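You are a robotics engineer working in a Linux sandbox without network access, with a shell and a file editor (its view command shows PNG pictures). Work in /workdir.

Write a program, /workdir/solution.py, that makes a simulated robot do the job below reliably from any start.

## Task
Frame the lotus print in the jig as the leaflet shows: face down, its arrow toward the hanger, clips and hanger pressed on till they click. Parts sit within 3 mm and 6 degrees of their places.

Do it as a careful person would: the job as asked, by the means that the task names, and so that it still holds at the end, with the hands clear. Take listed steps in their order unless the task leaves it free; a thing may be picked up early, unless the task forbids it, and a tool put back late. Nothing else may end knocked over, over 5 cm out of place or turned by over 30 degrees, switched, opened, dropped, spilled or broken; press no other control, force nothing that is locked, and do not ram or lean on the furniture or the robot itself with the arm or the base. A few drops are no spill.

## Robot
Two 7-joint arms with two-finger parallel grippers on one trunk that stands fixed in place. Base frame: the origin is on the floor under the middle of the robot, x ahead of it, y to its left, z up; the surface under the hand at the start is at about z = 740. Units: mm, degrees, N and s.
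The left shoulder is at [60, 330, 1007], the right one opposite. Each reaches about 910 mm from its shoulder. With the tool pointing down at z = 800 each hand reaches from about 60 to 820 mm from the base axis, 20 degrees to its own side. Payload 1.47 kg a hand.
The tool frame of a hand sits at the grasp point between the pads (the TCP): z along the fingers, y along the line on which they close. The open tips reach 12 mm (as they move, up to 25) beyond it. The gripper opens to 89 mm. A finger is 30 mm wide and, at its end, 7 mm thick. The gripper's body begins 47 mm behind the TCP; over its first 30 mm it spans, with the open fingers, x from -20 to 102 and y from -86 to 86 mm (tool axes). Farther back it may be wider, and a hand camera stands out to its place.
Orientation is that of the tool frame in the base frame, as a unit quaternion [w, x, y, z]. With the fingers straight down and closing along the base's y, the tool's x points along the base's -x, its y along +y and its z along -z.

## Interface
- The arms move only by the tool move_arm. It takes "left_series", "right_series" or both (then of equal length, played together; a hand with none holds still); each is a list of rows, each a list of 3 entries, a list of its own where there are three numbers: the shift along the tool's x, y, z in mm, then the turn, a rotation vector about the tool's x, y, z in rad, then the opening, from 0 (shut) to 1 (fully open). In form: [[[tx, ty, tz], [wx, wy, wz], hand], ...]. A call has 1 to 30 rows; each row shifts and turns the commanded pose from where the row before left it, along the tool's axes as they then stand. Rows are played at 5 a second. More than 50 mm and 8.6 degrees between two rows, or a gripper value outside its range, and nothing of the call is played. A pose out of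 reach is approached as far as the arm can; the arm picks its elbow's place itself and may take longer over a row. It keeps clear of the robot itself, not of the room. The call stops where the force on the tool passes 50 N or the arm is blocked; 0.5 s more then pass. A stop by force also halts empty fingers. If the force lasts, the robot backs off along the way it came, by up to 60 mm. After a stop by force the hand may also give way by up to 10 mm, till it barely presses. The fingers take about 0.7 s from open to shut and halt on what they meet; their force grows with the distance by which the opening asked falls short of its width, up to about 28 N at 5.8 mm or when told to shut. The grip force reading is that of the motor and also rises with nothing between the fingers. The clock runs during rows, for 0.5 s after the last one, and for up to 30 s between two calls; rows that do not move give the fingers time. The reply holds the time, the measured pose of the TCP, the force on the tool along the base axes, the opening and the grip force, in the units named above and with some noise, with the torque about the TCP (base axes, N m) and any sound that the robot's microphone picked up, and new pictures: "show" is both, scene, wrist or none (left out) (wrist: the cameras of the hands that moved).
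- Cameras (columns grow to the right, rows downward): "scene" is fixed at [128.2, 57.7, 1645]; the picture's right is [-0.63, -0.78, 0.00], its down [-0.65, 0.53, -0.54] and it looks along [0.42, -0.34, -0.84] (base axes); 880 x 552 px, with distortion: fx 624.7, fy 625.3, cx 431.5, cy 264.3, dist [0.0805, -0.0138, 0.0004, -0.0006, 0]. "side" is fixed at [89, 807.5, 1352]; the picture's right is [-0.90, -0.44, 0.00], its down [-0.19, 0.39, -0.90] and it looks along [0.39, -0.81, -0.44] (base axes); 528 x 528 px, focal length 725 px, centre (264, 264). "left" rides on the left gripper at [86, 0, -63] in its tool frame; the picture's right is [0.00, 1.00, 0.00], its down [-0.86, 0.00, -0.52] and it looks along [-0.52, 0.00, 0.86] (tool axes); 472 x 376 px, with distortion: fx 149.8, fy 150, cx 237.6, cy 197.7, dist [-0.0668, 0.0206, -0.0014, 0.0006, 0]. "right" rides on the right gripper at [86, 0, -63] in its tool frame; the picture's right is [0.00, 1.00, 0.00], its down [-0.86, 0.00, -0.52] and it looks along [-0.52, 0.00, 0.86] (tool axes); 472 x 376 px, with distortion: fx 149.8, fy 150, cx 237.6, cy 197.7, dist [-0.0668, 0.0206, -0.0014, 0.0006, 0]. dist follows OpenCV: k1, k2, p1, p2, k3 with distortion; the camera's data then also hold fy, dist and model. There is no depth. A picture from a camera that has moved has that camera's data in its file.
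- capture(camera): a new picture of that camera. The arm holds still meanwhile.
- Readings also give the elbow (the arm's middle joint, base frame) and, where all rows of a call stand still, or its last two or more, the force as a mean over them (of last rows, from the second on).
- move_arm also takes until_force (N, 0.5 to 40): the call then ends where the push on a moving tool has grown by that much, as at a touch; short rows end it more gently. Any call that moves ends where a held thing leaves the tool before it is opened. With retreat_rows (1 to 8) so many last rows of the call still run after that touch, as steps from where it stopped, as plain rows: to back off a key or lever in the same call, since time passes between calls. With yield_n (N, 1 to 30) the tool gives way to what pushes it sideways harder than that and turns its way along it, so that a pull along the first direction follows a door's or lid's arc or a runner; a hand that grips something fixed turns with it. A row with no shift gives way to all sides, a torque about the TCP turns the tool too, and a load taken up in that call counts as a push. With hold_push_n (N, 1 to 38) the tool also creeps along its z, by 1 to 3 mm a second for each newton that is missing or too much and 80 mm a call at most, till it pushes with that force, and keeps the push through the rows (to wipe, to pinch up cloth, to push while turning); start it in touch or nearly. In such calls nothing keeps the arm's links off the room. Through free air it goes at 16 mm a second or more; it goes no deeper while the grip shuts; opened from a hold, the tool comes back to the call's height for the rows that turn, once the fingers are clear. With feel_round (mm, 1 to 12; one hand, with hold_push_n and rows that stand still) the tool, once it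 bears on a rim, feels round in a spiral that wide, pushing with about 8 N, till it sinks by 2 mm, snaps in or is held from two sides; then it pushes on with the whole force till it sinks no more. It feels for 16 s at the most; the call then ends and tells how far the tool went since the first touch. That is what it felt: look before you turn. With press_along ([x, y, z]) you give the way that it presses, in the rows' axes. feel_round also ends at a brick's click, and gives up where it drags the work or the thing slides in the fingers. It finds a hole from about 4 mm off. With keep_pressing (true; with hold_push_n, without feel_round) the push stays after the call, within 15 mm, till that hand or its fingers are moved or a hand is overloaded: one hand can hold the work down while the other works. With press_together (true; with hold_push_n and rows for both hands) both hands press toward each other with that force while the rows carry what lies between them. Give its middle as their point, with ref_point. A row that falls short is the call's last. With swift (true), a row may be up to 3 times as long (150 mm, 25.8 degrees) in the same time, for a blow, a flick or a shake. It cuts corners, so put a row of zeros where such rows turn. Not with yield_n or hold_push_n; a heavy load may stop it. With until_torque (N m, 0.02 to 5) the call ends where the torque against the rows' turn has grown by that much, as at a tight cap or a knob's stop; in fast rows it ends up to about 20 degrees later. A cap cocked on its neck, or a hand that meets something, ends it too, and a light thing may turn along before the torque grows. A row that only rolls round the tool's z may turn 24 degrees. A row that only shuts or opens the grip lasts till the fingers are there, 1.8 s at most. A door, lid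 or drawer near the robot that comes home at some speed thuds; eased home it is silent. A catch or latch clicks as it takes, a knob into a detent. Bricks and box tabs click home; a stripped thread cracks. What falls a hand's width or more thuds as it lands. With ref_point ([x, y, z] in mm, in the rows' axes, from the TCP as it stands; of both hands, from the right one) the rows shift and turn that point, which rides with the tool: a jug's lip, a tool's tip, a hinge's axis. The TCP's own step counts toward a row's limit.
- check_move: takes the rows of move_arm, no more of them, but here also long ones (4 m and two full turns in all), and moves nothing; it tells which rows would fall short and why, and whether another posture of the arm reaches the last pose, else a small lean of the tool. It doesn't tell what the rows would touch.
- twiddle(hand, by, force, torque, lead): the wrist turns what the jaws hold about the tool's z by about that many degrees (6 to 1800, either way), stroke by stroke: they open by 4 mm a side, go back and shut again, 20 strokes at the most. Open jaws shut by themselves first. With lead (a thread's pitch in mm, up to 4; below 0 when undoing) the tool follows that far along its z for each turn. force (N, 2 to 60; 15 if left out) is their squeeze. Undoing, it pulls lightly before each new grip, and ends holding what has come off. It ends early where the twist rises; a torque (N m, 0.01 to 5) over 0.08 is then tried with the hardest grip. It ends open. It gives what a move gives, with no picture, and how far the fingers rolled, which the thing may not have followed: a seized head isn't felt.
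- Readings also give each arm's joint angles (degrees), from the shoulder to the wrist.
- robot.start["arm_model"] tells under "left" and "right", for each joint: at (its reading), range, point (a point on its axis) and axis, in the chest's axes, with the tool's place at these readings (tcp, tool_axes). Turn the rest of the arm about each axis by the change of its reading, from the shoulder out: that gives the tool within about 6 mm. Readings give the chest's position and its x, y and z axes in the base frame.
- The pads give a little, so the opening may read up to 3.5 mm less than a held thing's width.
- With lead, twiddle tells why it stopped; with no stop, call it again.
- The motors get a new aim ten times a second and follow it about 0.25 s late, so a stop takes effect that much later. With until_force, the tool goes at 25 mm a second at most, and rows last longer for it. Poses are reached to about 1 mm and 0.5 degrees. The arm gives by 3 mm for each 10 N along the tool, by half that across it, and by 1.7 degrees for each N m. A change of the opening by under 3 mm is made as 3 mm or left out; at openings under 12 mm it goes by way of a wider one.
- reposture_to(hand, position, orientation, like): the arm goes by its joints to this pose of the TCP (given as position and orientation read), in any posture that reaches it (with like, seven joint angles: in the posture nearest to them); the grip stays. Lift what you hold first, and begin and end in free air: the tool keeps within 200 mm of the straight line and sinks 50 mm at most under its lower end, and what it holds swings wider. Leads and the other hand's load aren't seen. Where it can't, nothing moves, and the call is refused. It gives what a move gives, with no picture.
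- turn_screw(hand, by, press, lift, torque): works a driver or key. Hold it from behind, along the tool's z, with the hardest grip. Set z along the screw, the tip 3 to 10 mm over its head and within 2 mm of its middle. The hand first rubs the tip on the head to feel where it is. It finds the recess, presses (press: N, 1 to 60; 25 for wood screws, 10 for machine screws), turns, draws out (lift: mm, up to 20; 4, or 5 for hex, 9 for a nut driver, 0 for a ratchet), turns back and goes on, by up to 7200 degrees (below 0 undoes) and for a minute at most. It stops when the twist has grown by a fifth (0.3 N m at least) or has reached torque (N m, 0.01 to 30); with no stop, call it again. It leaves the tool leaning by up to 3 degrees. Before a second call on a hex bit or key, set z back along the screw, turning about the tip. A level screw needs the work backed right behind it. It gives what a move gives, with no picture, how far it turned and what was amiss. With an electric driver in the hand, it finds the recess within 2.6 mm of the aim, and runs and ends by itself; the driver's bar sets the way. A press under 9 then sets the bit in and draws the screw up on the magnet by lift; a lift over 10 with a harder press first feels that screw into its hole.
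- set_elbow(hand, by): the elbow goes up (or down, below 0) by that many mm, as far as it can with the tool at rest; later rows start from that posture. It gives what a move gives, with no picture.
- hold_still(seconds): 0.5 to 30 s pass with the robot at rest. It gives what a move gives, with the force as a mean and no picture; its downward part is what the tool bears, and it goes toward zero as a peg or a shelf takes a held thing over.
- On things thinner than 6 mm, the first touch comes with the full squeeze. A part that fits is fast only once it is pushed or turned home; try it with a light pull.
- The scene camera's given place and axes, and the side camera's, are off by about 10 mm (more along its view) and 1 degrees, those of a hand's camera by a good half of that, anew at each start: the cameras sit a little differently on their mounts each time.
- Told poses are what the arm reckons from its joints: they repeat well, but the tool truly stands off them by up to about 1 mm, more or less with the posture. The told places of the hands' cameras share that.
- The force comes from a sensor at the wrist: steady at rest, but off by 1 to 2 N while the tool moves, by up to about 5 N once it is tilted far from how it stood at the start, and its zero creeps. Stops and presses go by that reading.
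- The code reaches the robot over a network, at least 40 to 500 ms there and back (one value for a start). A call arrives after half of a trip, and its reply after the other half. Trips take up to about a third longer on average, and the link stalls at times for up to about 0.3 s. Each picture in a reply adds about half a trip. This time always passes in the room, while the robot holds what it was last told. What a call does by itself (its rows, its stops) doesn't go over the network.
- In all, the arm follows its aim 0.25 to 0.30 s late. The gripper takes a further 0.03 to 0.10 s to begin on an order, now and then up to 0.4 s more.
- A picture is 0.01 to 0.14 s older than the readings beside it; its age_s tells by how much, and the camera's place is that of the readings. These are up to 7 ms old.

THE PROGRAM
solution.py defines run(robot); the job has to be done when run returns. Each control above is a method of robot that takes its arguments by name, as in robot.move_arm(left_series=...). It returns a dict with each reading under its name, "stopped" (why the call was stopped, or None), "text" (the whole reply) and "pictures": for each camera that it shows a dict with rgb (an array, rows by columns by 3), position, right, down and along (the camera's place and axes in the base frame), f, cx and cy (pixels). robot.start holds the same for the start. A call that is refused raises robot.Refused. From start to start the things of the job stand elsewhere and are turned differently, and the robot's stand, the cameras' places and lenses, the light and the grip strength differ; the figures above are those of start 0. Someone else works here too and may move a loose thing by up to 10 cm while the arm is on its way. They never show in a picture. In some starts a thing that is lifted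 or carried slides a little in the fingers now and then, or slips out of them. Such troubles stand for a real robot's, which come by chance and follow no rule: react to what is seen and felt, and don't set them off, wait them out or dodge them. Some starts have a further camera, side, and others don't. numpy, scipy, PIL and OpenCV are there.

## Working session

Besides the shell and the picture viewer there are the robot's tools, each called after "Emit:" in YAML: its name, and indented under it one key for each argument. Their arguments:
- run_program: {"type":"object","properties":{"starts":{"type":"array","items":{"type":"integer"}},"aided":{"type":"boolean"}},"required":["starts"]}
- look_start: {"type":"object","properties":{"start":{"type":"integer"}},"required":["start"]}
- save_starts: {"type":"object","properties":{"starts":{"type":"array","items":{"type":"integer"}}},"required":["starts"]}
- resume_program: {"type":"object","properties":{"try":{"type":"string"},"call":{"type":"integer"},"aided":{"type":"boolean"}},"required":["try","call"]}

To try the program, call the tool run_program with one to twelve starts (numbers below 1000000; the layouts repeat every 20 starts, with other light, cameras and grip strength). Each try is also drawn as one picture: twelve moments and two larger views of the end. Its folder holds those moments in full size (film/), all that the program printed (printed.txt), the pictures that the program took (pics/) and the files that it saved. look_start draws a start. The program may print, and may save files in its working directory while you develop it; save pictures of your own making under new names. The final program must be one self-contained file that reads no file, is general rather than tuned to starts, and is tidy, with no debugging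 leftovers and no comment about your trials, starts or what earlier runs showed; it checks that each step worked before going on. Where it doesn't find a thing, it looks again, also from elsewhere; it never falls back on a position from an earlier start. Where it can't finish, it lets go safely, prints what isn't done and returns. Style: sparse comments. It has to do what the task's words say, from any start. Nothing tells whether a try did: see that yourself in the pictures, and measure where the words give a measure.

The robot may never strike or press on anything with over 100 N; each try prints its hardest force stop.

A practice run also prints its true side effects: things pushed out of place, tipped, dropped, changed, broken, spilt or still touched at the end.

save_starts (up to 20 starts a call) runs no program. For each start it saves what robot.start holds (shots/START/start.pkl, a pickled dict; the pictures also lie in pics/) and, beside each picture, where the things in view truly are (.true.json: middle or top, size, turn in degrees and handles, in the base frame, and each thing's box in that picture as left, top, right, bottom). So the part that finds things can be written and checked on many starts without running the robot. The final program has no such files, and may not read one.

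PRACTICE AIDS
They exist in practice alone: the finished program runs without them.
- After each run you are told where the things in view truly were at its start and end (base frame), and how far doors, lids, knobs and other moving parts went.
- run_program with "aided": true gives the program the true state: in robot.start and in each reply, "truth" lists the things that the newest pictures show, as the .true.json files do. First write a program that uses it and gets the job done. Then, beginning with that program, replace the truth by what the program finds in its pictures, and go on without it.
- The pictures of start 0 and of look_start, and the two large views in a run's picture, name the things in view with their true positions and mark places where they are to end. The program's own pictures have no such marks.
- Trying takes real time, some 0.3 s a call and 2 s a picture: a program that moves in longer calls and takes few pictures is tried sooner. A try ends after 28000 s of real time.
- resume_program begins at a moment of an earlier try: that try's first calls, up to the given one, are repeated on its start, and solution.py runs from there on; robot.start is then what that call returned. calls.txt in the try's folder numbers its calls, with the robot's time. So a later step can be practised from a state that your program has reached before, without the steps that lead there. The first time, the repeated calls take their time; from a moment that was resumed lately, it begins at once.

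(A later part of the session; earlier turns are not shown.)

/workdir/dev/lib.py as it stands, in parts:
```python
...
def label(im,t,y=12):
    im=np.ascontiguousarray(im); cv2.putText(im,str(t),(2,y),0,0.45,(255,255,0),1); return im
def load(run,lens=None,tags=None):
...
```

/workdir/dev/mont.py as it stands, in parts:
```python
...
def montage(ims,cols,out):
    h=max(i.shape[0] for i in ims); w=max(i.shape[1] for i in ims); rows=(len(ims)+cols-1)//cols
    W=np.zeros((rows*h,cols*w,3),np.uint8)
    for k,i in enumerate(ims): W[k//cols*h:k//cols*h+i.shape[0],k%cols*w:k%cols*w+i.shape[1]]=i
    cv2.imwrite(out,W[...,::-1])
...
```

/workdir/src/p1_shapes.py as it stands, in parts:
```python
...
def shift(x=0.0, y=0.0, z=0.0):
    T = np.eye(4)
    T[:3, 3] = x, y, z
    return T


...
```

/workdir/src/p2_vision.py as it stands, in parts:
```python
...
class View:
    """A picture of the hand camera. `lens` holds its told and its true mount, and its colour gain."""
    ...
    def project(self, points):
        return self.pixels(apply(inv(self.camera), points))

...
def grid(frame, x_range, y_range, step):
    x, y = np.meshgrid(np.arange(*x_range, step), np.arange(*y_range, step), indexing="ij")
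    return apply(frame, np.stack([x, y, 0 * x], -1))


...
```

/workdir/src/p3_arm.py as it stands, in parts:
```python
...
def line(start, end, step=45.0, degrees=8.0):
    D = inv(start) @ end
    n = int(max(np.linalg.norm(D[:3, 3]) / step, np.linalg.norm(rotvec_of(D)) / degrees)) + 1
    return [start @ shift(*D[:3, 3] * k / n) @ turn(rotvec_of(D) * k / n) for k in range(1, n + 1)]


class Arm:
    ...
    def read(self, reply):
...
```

View /workdir/v/a.png

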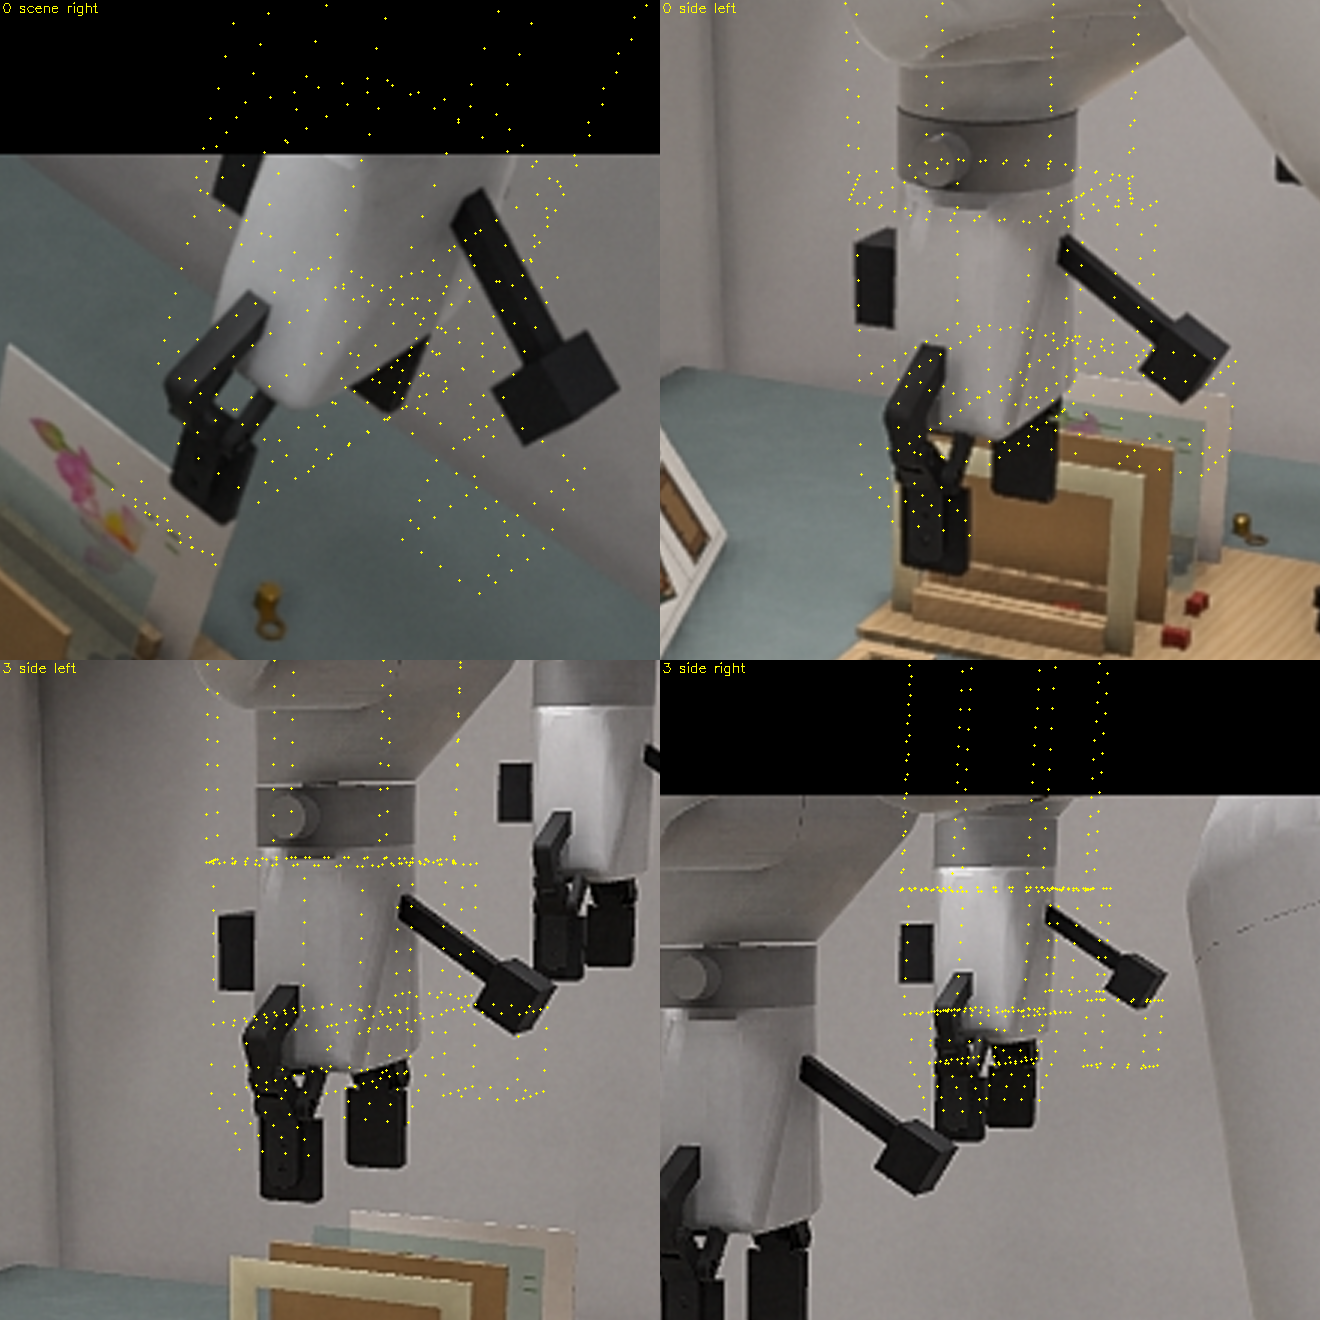

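```bash
cd /workdir/dev && cat > t25.py <<'E'
exec(open('lib.py').read())
lay=pickle.load(open('layouts.pkl','rb'))
ims=[]
for n in (0,1,2,3,8,9,13,16,17,19):
    s=pickle.load(open('../shots/%d/start.pkl'%n,'rb')); p=s['pictures']['scene']
    v=View(p,None,88.8,{'told':np.eye(4),'mount':np.eye(4),'gain':np.ones(3,np.float32)})
    rack=lay[n][0]; G=grid(rack@shift(z=-8),(420,-300,),(600,-420),-3)
    uv=v.project(G).astype(np.float32); im=cv2.remap(p['rgb'],uv[...,0],uv[...,1],cv2.INTER_LINEAR)
    px=lambda x,y:(int((600-y)/3),int((420-x)/3))
    for y in (90,30,-30,-90): cv2.line(im,px(149,y),px(245,y),(255,0,255),1)
    cv2.rectangle(im,px(159,124),px(-159,-124),(0,255,255),1)
    ims.append(label(im,n))
montage(ims,4,'/workdir/v/a.png')
E
python3 t25.py
```

```text
(no output)
```

View /workdir/v/a.png

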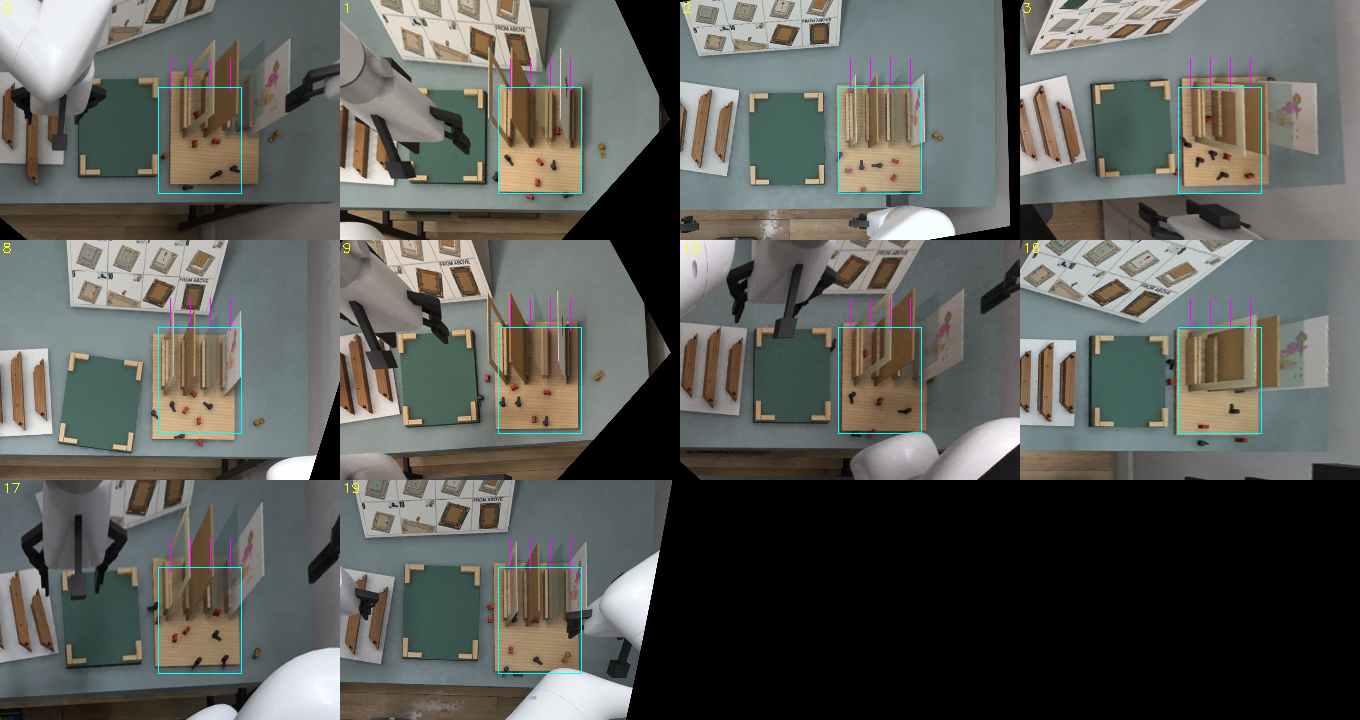

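```bash
cd /workdir && ls && wc -l src/*.py dev/*.py && cat build.py
```

```text
build.py
dev
pics
runs
shots
solution.py
src
start0
v
   215 src/p1_shapes.py
   215 src/p2_vision.py
   248 src/p3_arm.py
   272 src/p4_find.py
   114 src/p5_grasp.py
   213 src/p6_job.py
   340 src/p7_steps.py
    34 dev/ba.py
    67 dev/base.py
    18 dev/c1.py
    39 dev/c2.py
    29 dev/c3.py
    40 dev/collect.py
    55 dev/dbg.py
    26 dev/e1.py
    98 dev/geo.py
    24 dev/kin.py
    44 dev/lib.py
    27 dev/m_bar.py
    21 dev/m_bar2.py
    28 dev/m_f.py
    18 dev/m_h.py
    27 dev/m_jig.py
    43 dev/m_rack.py
    25 dev/m_small.py
    16 dev/models.py
    21 dev/mont.py
    12 dev/r1.py
    13 dev/r2.py
    19 dev/r3.py
     4 dev/t1.py
    14 dev/t10.py
    14 dev/t11.py
     7 dev/t12.py
     7 dev/t2.py
    13 dev/t20.py
    15 dev/t21.py
     4 dev/t22.py
    18 dev/t23.py
    14 dev/t24.py
    13 dev/t25.py
     5 dev/t3.py
    13 dev/t4.py
    10 dev/t5.py
    10 dev/t6.py
    13 dev/t7.py
    11 dev/t8.py
    19 dev/t9.py
  2565 total
import sys,glob,re
mode=sys.argv[1] if len(sys.argv)>1 else 'dev'
src=''.join(open(f).read() for f in sorted(glob.glob('/workdir/src/p*.py')))
if mode=='final':
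    src=''.join(l for l in src.splitlines(True) if not l.rstrip().endswith('#dbg')).rstrip()+'\n'
else:
    src+='\n'+open('/workdir/dev/dbg.py').read()
    for f in sys.argv[2:]: src+='\n'+open(f).read()
compile(src,'solution.py','exec'); open('/workdir/solution.py','w').write(src); print(mode,len(src.splitlines()),'lines')
```

```bash
cd /workdir && cat src/p1_shapes.py src/p2_vision.py
```

```text
"""Frames a print in a jig with the right arm and its hand camera."""
import collections
import functools
import itertools

import cv2
import numpy as np
from scipy.ndimage import gaussian_filter1d
from scipy.spatial.transform import Rotation

X, Y, Z = np.eye(3)
DOWN = np.diag([-1.0, 1.0, -1.0, 1.0])
SHOULDER = np.array([60.0, -330.0, 1007.0])
TABLE = 740.0
WIDE = 88.8


class Trouble(Exception):
    pass


class Lost(Trouble):
    def __init__(self, thing, how="is not where it was"):
        super().__init__(f"the {thing.kind} {how}")
        self.thing = thing


# Poses are 4 x 4 matrices; angles are in degrees.

def unit(v):
    return np.asarray(v, float) / np.linalg.norm(v)


def shift(x=0.0, y=0.0, z=0.0):
    T = np.eye(4)
    T[:3, 3] = x, y, z
    return T


def turn(rotvec):
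    T = np.eye(4)
    T[:3, :3] = cv2.Rodrigues(np.radians(np.asarray(rotvec, float)))[0]
    return T


def rotvec_of(T):
    return np.degrees(Rotation.from_matrix(T[:3, :3]).as_rotvec())


def inv(T):
    U = np.eye(4)
    U[:3, :3] = T[:3, :3].T
    U[:3, 3] = -T[:3, 3] @ T[:3, :3]
    return U


def apply(T, points):
    return np.asarray(points, float) @ T[:3, :3].T + T[:3, 3]


def flat(x, y, z, yaw=0.0):
    return shift(x, y, z) @ turn(Z * yaw)


def nudge(T, x):
    return T @ shift(*x[:3]) @ turn(x[3:6])


def wrap(angle, period=360.0):
    return (angle + period / 2) % period - period / 2


def bearing(v):
    return np.degrees(np.arctan2(v[1], v[0]))


def yaw_of(T):
    return bearing(T[:, 0])


def tilt_of(T):
    return np.degrees(np.arccos(np.clip(T[2, 2], -1, 1)))


def apart(a, b):
    return np.linalg.norm(np.asarray(a)[:2] - np.asarray(b)[:2])


def hand(point, yaw, pitch=0.0, roll=0.0):
    """Tool pointing down. At yaw 180 the camera is on the far side; a positive pitch raises it."""
    return flat(*point, yaw) @ DOWN @ turn(Y * pitch) @ turn(X * roll)


def rect(x0, x1, y0, y1):
    return [(x0, y0), (x1, y0), (x1, y1), (x0, y1)]


def disc(x, y, radius, corners=20):
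    a = np.arange(corners) * 2 * np.pi / corners
    return np.c_[x + radius * np.cos(a), y + radius * np.sin(a)]


def prism(polygon, low, high, along=2):
    ends = np.concatenate([np.c_[polygon, np.full(len(polygon), float(h))] for h in (low, high)])
    return ends[:, ([2, 0, 1], [0, 2, 1], [0, 1, 2])[along]]


def box(x0, x1, y0, y1, z0, z1):
    return prism(rect(x0, x1, y0, y1), z0, z1)


class Body:
    """A union of convex prisms. Its tint, if any, lets the edge search ignore its own shading."""

    def __init__(self, prisms, tint=None):
        self.prisms, self.tint = prisms, tint
        self.corners = np.concatenate(prisms)
        edges, sides, normals, offsets, self.starts = [], [], [], [], []
        first = 0
        for V in prisms:
            n = len(V) // 2
            i = np.arange(n)
            j = (i + 1) % n
            cap = np.cross(V[1] - V[0], V[2] - V[1])
            N = np.r_[np.cross(V[j] - V[i], V[i + n] - V[i]), [cap, cap]]
            on = np.r_[V[:n], V[[0, n]]]
            N *= (np.sign(((on - V.mean(0)) * N).sum(1)) / np.linalg.norm(N, axis=1))[:, None]
            self.starts.append(len(normals))
            edges += list(first + np.r_[np.c_[i, j], np.c_[i + n, j + n], np.c_[j, j + n]])
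            sides += list(len(normals) + np.r_[np.c_[i, i * 0 + n], np.c_[i, i * 0 + n + 1], np.c_[i, j]])
            normals += list(N)
            offsets += list((N * on).sum(1))
            first += 2 * n
        self.edges, self.sides, self.normals, self.offsets = map(np.array, (edges, sides, normals, offsets))

    def depth(self, T, rays):
        """Distance along each ray from the origin to the body at pose T; inf where it misses."""
        slope = rays @ T[:3, :3] @ self.normals.T
        with np.errstate(divide="ignore", invalid="ignore"):
            t = (self.offsets - self.normals @ inv(T)[:3, 3]) / slope
        enter = np.maximum.reduceat(np.where(slope < 0, t, -np.inf), self.starts, 1)
        leave = np.minimum.reduceat(np.where(slope >= 0, t, np.inf), self.starts, 1)
        return np.where((enter < leave) & (leave > 0), enter, np.inf).min(1)

    def distance(self, T, points):
        """Lower bound of each point's distance from the body at pose T; negative inside."""
        heights = apply(inv(T), points) @ self.normals.T - self.offsets
        return np.maximum.reduceat(heights, self.starts, -1).min(-1)


def tip_reach(width):
    return np.sqrt(55 ** 2 - (width / 2 - 9) ** 2) - 29.9


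def both_sides(prisms):
    return [V * (1, side, 1) for V in prisms for side in (1, -1)]


def pads(width):
    y, z = width / 2 + 0.2, tip_reach(width) - 2.4
    face = [(-15, z - 42), (15.8, z - 42), (15.8, z - 2.4), (14.4, z), (-13.6, z), (-15, z - 2.4)]
    return Body(both_sides([prism(face, y, y + 6.7, 1), box(-6.8, 7.6, y + 5, y + 13.7, z - 42, z - 10.4)]))


def knuckles(width):
    y, z = width / 2, tip_reach(width)
    links = [(y, z - 41), (y + 18, z - 39), (y + 36, z - 58), (y + 36, z - 70), (48, -95), (10, -80)]
    return Body(both_sides([prism(links, -18, 18, 0)]) + [box(-21, 21, -46, 46, -80, -46)])


# The jig's origin is on its floor, a bar's under the middle of its outer face, with y inward.
JIG_FLOOR, BAR_HEIGHT, BAR_WIDTH, LONG, SHORT = 12.0, 16.0, 28.0, 117.9, 92.5
JIG_BASE = Body([box(-136.9, 136.9, -111.5, 111.5, -JIG_FLOOR, 0)])
JIG_BLOCKS = Body(both_sides([V * (end, 1, 1) for end in (1, -1) for V in (
    prism([(93.5, 0), (108.5, 0), (108.5, 8), (96, 8), (93.5, 5.5)], 78.9, 133.9, 0),
    prism([(118.9, 0), (133.9, 0), (133.9, 8), (121.4, 8), (118.9, 5.5)], 53.5, 93.51, 1))]))


def bar_body(half):
    w, along, inward = BAR_WIDTH, unit([-1, 1]), unit([-1, -1])
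    pocket = np.array([half - 14, 14])
    a, d = pocket - 4.1 * along, pocket + 4.1 * along
    b, c = pocket - 6.8 * along + 9.5 * inward, pocket + 6.8 * along + 9.5 * inward
    top = [[(half, 0), a, b, (b[0], 0)], [(b[0], 0), b, c, (c[0], w), (0, w), (0, 0)], [c, d, (half - w, w)]]
    lip = prism([(-half, 0), (half, 0), (half - 34, 34), (34 - half, 34)], 0, 4)
    return Body([lip] + [prism(p, 4, BAR_HEIGHT) * (end, 1, 1) for p in top for end in (1, -1)], (150, 100, 65))


BARS = {LONG: bar_body(LONG), SHORT: bar_body(SHORT)}
PIN = Body([prism(disc(0, 0, 2, 12), 0, 5)])
PINS = {"long bar": (-45, 45), "pinned short bar": (0,)}
PIN_INSET, BOARD_HEIGHT = 18.0, 6.0

# The rack's origin is on its plate, a sheet's in the middle of the edge that it stands on.
PLATE_HEIGHT, SHEET_X, SHEET_HALF, SHEET_HEIGHT = 8.0, 60.3, 88.9, 127.0
SLOTS = {"mount": 90.0, "backing": 30.0, "pane": -30.0, "print": -90.0}
THICK = {"mount": 2.0, "backing": 4.0, "pane": 3.0, "print": 2.0}
PLATE = Body([box(-159, 159, -124, 124, -PLATE_HEIGHT, 0)])
RAILS = Body([box(SHEET_X - 70, SHEET_X + 70, y + side * (THICK[name] / 2 + 1), y + side * (THICK[name] / 2 + 9), 0, 21)
              for name, y in SLOTS.items() for side in (1, -1)])
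SHEETS = {name: Body([box(-SHEET_HALF, SHEET_HALF, -t / 2, t / 2, 0, SHEET_HEIGHT)]) for name, t in THICK.items()}
SHEETS["mount"] = Body([box(x0, x1, -1, 1, z0, z1) for x0, x1, z0, z1 in (
    (-88.9, 88.9, 0, 18), (-88.9, 88.9, 109, 127), (-88.9, -70.9, 0, 127), (70.9, 88.9, 0, 127))])

# A small part's origin is in its middle or that of its hub; x runs along the key, tab or ring.
RING = [prism([disc(20, 0, r, 8)[k] for r, k in ((9.6, i - 1), (9.6, i), (5, i), (5, i - 1))], -7, -5) for i in range(8)]
PARTS = {
    "key": Body([prism([(0, -3.4), (9 * end, -6), (9 * end, 6), (0, 3.4)], -6, 6) for end in (1, -1)], (160, 50, 50)),
    "clip": Body([prism(disc(0, 0, 7, 16), -7, 7), box(0, 23.7, -4.3, 4.3, -7, -4.5)]),
    "hanger": Body([prism(disc(0, 0, 7, 16), -7, 7), box(0, 14, -5, 5, -7, -5)] + RING, (150, 110, 30)),
}
HALF_HEIGHT = {"key": 6.0, "clip": 7.0, "hanger": 7.0}
COUNTS = {"key": 4, "hanger": 1, "clip": 4}
POCKET = Body([prism([(0, -4.1), (9.8 * end, -6.8), (9.8 * end, 6.8), (0, 4.1)], -0.1, 0) for end in (1, -1)])

MOUNT = shift(86.1, 0, -63.6) @ turn(Y * -31.13) @ turn(Z * 90)


class View:
    """A picture of the hand camera. `lens` holds its told and its true mount, and its colour gain."""

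    def __init__(self, picture, reading, width, lens):
        self.told = shift(*picture["position"])
        u, _, vt = np.linalg.svd(np.array([picture["right"], picture["down"], picture["along"]], float).T)
        self.told[:3, :3] = u @ vt
        self.reading, self.width, self.lens, self.rgb = reading, width, lens, picture["rgb"]
        self.K = np.array([[picture["f"], 0, picture["cx"]], [0, picture.get("fy", picture["f"]), picture["cy"]], [0, 0, 1]])
        self.dist = np.array(picture.get("dist", np.zeros(5)), float)
        self.pads, self.knuckles = pads(width), knuckles(width)

    @property
    def tool(self):
        return self.told @ inv(self.lens["told"])

    @property
    def camera(self):
        return self.tool @ self.lens["mount"]

    @property
    def image(self):
        return self.rgb.astype(np.float32) * self.lens["gain"]

    def seen(self, T):
        return inv(self.camera) @ T

    def gripper(self):
        T = inv(self.lens["mount"])
        return [(self.pads, T), (self.knuckles, T)]

    def pixels(self, local):
        z = np.maximum(local[..., 2], 1e-3)
        x, y = np.clip(local[..., 0] / z, -3, 3), np.clip(local[..., 1] / z, -3, 3)
        r2 = x * x + y * y
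        k1, k2, p1, p2, k3 = self.dist
        g = 1 + r2 * (k1 + r2 * (k2 + r2 * k3))
        u = x * g + 2 * p1 * x * y + p2 * (r2 + 2 * x * x)
        v = y * g + 2 * p2 * x * y + p1 * (r2 + 2 * y * y)
        return np.stack([u * self.K[0, 0] + self.K[0, 2], v * self.K[1, 1] + self.K[1, 2]], -1)

    def project(self, points):
        return self.pixels(apply(inv(self.camera), points))

    def rays(self, uv):
        ideal = cv2.undistortPointsIter(np.asarray(uv, float).reshape(-1, 1, 2), self.K, self.dist, None, None, (1, 12, 0))
        rays = np.c_[ideal[:, 0], np.ones(len(ideal))]
        return rays / np.linalg.norm(rays, axis=1, keepdims=True)

    def inside(self, uv, margin=4):
        h, w = self.rgb.shape[:2]
        return (uv[..., 0] > margin) & (uv[..., 0] < w - 1 - margin) & (uv[..., 1] > margin) & (uv[..., 1] < h - 1 - margin)

    def shows(self, point, scene):
        local = apply(inv(self.camera), point)
        solids = self.gripper() + [(body, self.seen(T)) for body, T in scene]
        return local[2] > 10 and self.inside(self.pixels(local), 10) and all(
            body.depth(T, unit(local)[None])[0] > np.linalg.norm(local) - 6 for body, T in solids)

    def blind(self, margin=4):
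        """The pixels that the gripper may cover."""
        mask = np.zeros(self.rgb.shape[:2], np.uint8)
        for body, T in self.gripper():
            for V in body.prisms:
                cv2.fillConvexPoly(mask, cv2.convexHull(self.pixels(apply(T, V)).round().astype(np.int32)), 1)
        return cv2.dilate(mask, np.ones((2 * margin + 1,) * 2)) > 0

    def sample(self, layer, points, scene=()):
        """Values of a picture layer at a grid of base points; nan where these are out of sight."""
        local = apply(inv(self.camera), points)
        uv = self.pixels(local).astype(np.float32)
        layer = np.where(self.blind().reshape(layer.shape[:2] + (1,) * (layer.ndim - 2)), np.nan, layer)
        values = cv2.remap(layer.astype(np.float32), uv[..., 0], uv[..., 1], cv2.INTER_LINEAR)
        shown = self.inside(uv, 1) & (local[..., 2] > 10)
        reach = np.linalg.norm(local, axis=-1)
        for body, T in scene:
            if shown.any():
                shown[shown] = body.depth(self.seen(T), local[shown] / reach[shown, None]) > reach[shown]
        values[~shown] = np.nan
        return values

    def outline(self, body, T, others, spacing, creases=False):
        """Visible silhouette points of a body at camera-frame pose T, with pixels and outward normals."""
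        facing = (body.normals @ inv(T)[:3, 3] > body.offsets)[body.sides]
        edges = body.edges[facing.any(1) if creases else facing[:, 0] != facing[:, 1]]
        corners = apply(T, body.corners)
        edges = edges[(corners[edges, 2] > 5).all(1)]
        a, b = corners[edges[:, 0]], corners[edges[:, 1]]
        lengths = np.linalg.norm(b - a, axis=1) * self.K[0, 0] / np.linalg.norm(a + b, axis=1) * 2
        ends = np.r_[0, np.cumsum(lengths)]
        at = np.arange(spacing / 2, ends[-1], spacing)
        k = np.searchsorted(ends, at) - 1
        points = a[k] + (b - a)[k] * ((at - ends[k]) / lengths[k])[:, None]
        uv = self.pixels(points)
        tangent = self.pixels(points + (b - a)[k] * 1e-3) - uv
        keep = self.inside(uv) & (np.linalg.norm(tangent, axis=1) > 1e-9)
        points, uv, tangent = points[keep], uv[keep], tangent[keep]
        if not len(points):
            return points, uv, tangent
        normals = tangent[:, ::-1] * (1, -1) / np.linalg.norm(tangent, axis=1, keepdims=True)
        reach = np.linalg.norm(points, axis=1)
        if creases:
            keep = body.depth(T, points / reach[:, None]) > reach - 0.7
        else:
            ahead, behind = (np.isfinite(body.depth(T, self.rays(uv + s * normals))) for s in (0.5, -0.5))
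            normals[ahead] *= -1
            keep = ahead != behind
        points, uv, normals, reach = points[keep], uv[keep], normals[keep], reach[keep]
        keep = np.ones(len(points), bool)
        for s in (2, -2) if len(points) else ():
            rays = self.rays(uv + s * normals)
            for other, U in others:
                keep &= other.depth(U, rays) > reach - 1.5
        return apply(inv(T), points[keep]), uv[keep], normals[keep]


def find_edges(image, uv, normals, radius, tint=None):
    """Offset along each normal to the strongest nearby edge, and that edge's strength."""
    steps = np.arange(-radius - 2, radius + 2.01, 0.25)
    profile = 0
    for side in (-0.8, 0, 0.8):
        at = (uv + side * normals[:, ::-1] * (-1, 1))[:, None] + normals[:, None] * steps[:, None]
        profile += cv2.remap(image, *at.astype(np.float32).transpose(2, 0, 1), cv2.INTER_CUBIC, borderMode=cv2.BORDER_REPLICATE) / 3
    if tint is not None:
        profile = 2 * (profile - 0.9 * (profile @ unit(tint))[..., None] * unit(tint))
    slope = 4 * np.linalg.norm(gaussian_filter1d(profile, 2.0, axis=1, order=1), axis=2)
    peaks = np.where((slope >= np.roll(slope, 1, 1)) & (slope > np.roll(slope, -1, 1)) & (abs(steps) <= radius), slope, 0)
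    i, k = np.arange(len(uv)), (peaks * np.exp(-0.5 * (steps / radius) ** 2)).argmax(1).clip(1, len(steps) - 2)
    before, at, after = slope[i, k - 1], slope[i, k], slope[i, k + 1]
    return steps[k] + 0.125 * (before - after) / np.minimum(before - 2 * at + after, -1e-6), peaks[i, k]


def fit(views, model, sigma, scene=(), radii=(3, 2, 1.5, 1.2), spacing=2.5, start=None, passive=0):
    """Moves parameters x, from zero, till the bodies model(x, view) (camera frame) lie on the pictures' edges.

    Returns x and, for each body, the share of its outline that lies on an edge and the number of points tried.
    A model that holds the gripper itself ends with passive bodies, which only hide others.
    """
    sigma = np.asarray(sigma, float)
    x = np.zeros(len(sigma)) if start is None else np.array(start, float)
    images = [view.image for view in views]
    for radius in radii:
        matches, tried = [], 0
        for view, image in zip(views, images):
            bodies = model(x, view)
            fixed = [(body, view.seen(T)) for body, T in scene] + ([] if passive else view.gripper())
            counts = np.zeros(len(bodies))
            for i, (body, T) in enumerate(bodies[:len(bodies) - passive]):
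                points, uv, normals = view.outline(body, T, bodies[:i] + bodies[i + 1:] + fixed, spacing)
                counts[i] = len(points)
                if len(points):
                    offset, strength = find_edges(image, uv, normals, radius, body.tint)
                    ok = strength > 3
                    matches.append((view, i, points[ok], (uv + offset[:, None] * normals)[ok], normals[ok]))
            tried = tried + counts
        if not matches:
            return x, np.zeros(len(tried)), tried

        def misfit(x):
            placed = {id(view): model(x, view) for view in views}
            return np.concatenate([((view.pixels(apply(placed[id(view)][i][1], points)) - uv) * normals).sum(1)
                                   for view, i, points, uv, normals in matches])

        r = misfit(x)
        J = np.array([(misfit(x + d) - r) / 0.01 for d in np.eye(len(x)) * 0.01]).T
        step = np.zeros(len(x))
        for scale in (radius, radius / 2) + (max(0.3, radius / 5),) * 6:
            weight = 1 / (1 + ((r + J @ step) / scale) ** 2) / 0.5 ** 2
            step = -np.linalg.solve(J.T * weight @ J + np.diag(sigma ** -2), J.T * weight @ r + x / sigma ** 2)
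        x = x + step
    owner = np.concatenate([np.full(len(m[2]), m[1]) for m in matches])
    return x, np.bincount(owner, abs(r + J @ step) < 0.7, len(tried)) / np.maximum(tried, 1), tried


def fit_pose(views, bodies, T, sigma, scene=(), **options):
    """Refines the common base pose T of some bodies; sigma is the prior spread in their own axes."""
    x, share, tried = fit(views, lambda x, view: [(body, view.seen(nudge(T, x))) for body in bodies], sigma, scene, **options)
    return nudge(T, x), share @ tried / max(tried.sum(), 1), tried.sum()


def chroma(image):
    """Log ratios red to green and green to blue, and the log brightness."""
    r, g, b = np.log(cv2.GaussianBlur(image, (0, 0), 0.6) + 6).transpose(2, 0, 1)
    return r - g, g - b, (r + g + b) / 3


def grid(frame, x_range, y_range, step):
    x, y = np.meshgrid(np.arange(*x_range, step), np.arange(*y_range, step), indexing="ij")
    return apply(frame, np.stack([x, y, 0 * x], -1))


def pooled(layers, unseen=0.0):
    layers = np.array(layers)
    count = np.isfinite(layers).sum(0)
    return np.where(count > 0, np.nansum(layers, 0) / np.maximum(count, 1), unseen).astype(np.float32)


def match_outline(layer, points, polygon, yaws, rim=8.0):
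    """Best flat pose, for each yaw, of a polygon on a top-view layer (1 on the thing, 0 off it), best first."""
    step = np.linalg.norm(points[1, 0] - points[0, 0])
    reach = int((np.linalg.norm(polygon, axis=1).max() + rim) / step) + 2
    found = []
    for yaw in yaws:
        corners = apply(turn(Z * yaw), np.c_[polygon, np.zeros(len(polygon))])[:, 1::-1] / step + reach
        shape = cv2.fillConvexPoly(np.zeros((2 * reach + 1,) * 2, np.float32), (corners * 16).astype(np.int32), 1, shift=4)
        around = cv2.dilate(shape, cv2.getStructuringElement(cv2.MORPH_ELLIPSE, (2 * int(rim / step) + 1,) * 2)) - shape
        score = cv2.filter2D(layer, -1, shape / shape.sum() - 0.5 * around / around.sum(), borderType=cv2.BORDER_CONSTANT)
        at = np.unravel_index(score.argmax(), score.shape)
        found.append((float(score[at]), flat(*points[at], yaw)))
    return sorted(found, key=lambda item: -item[0])
```

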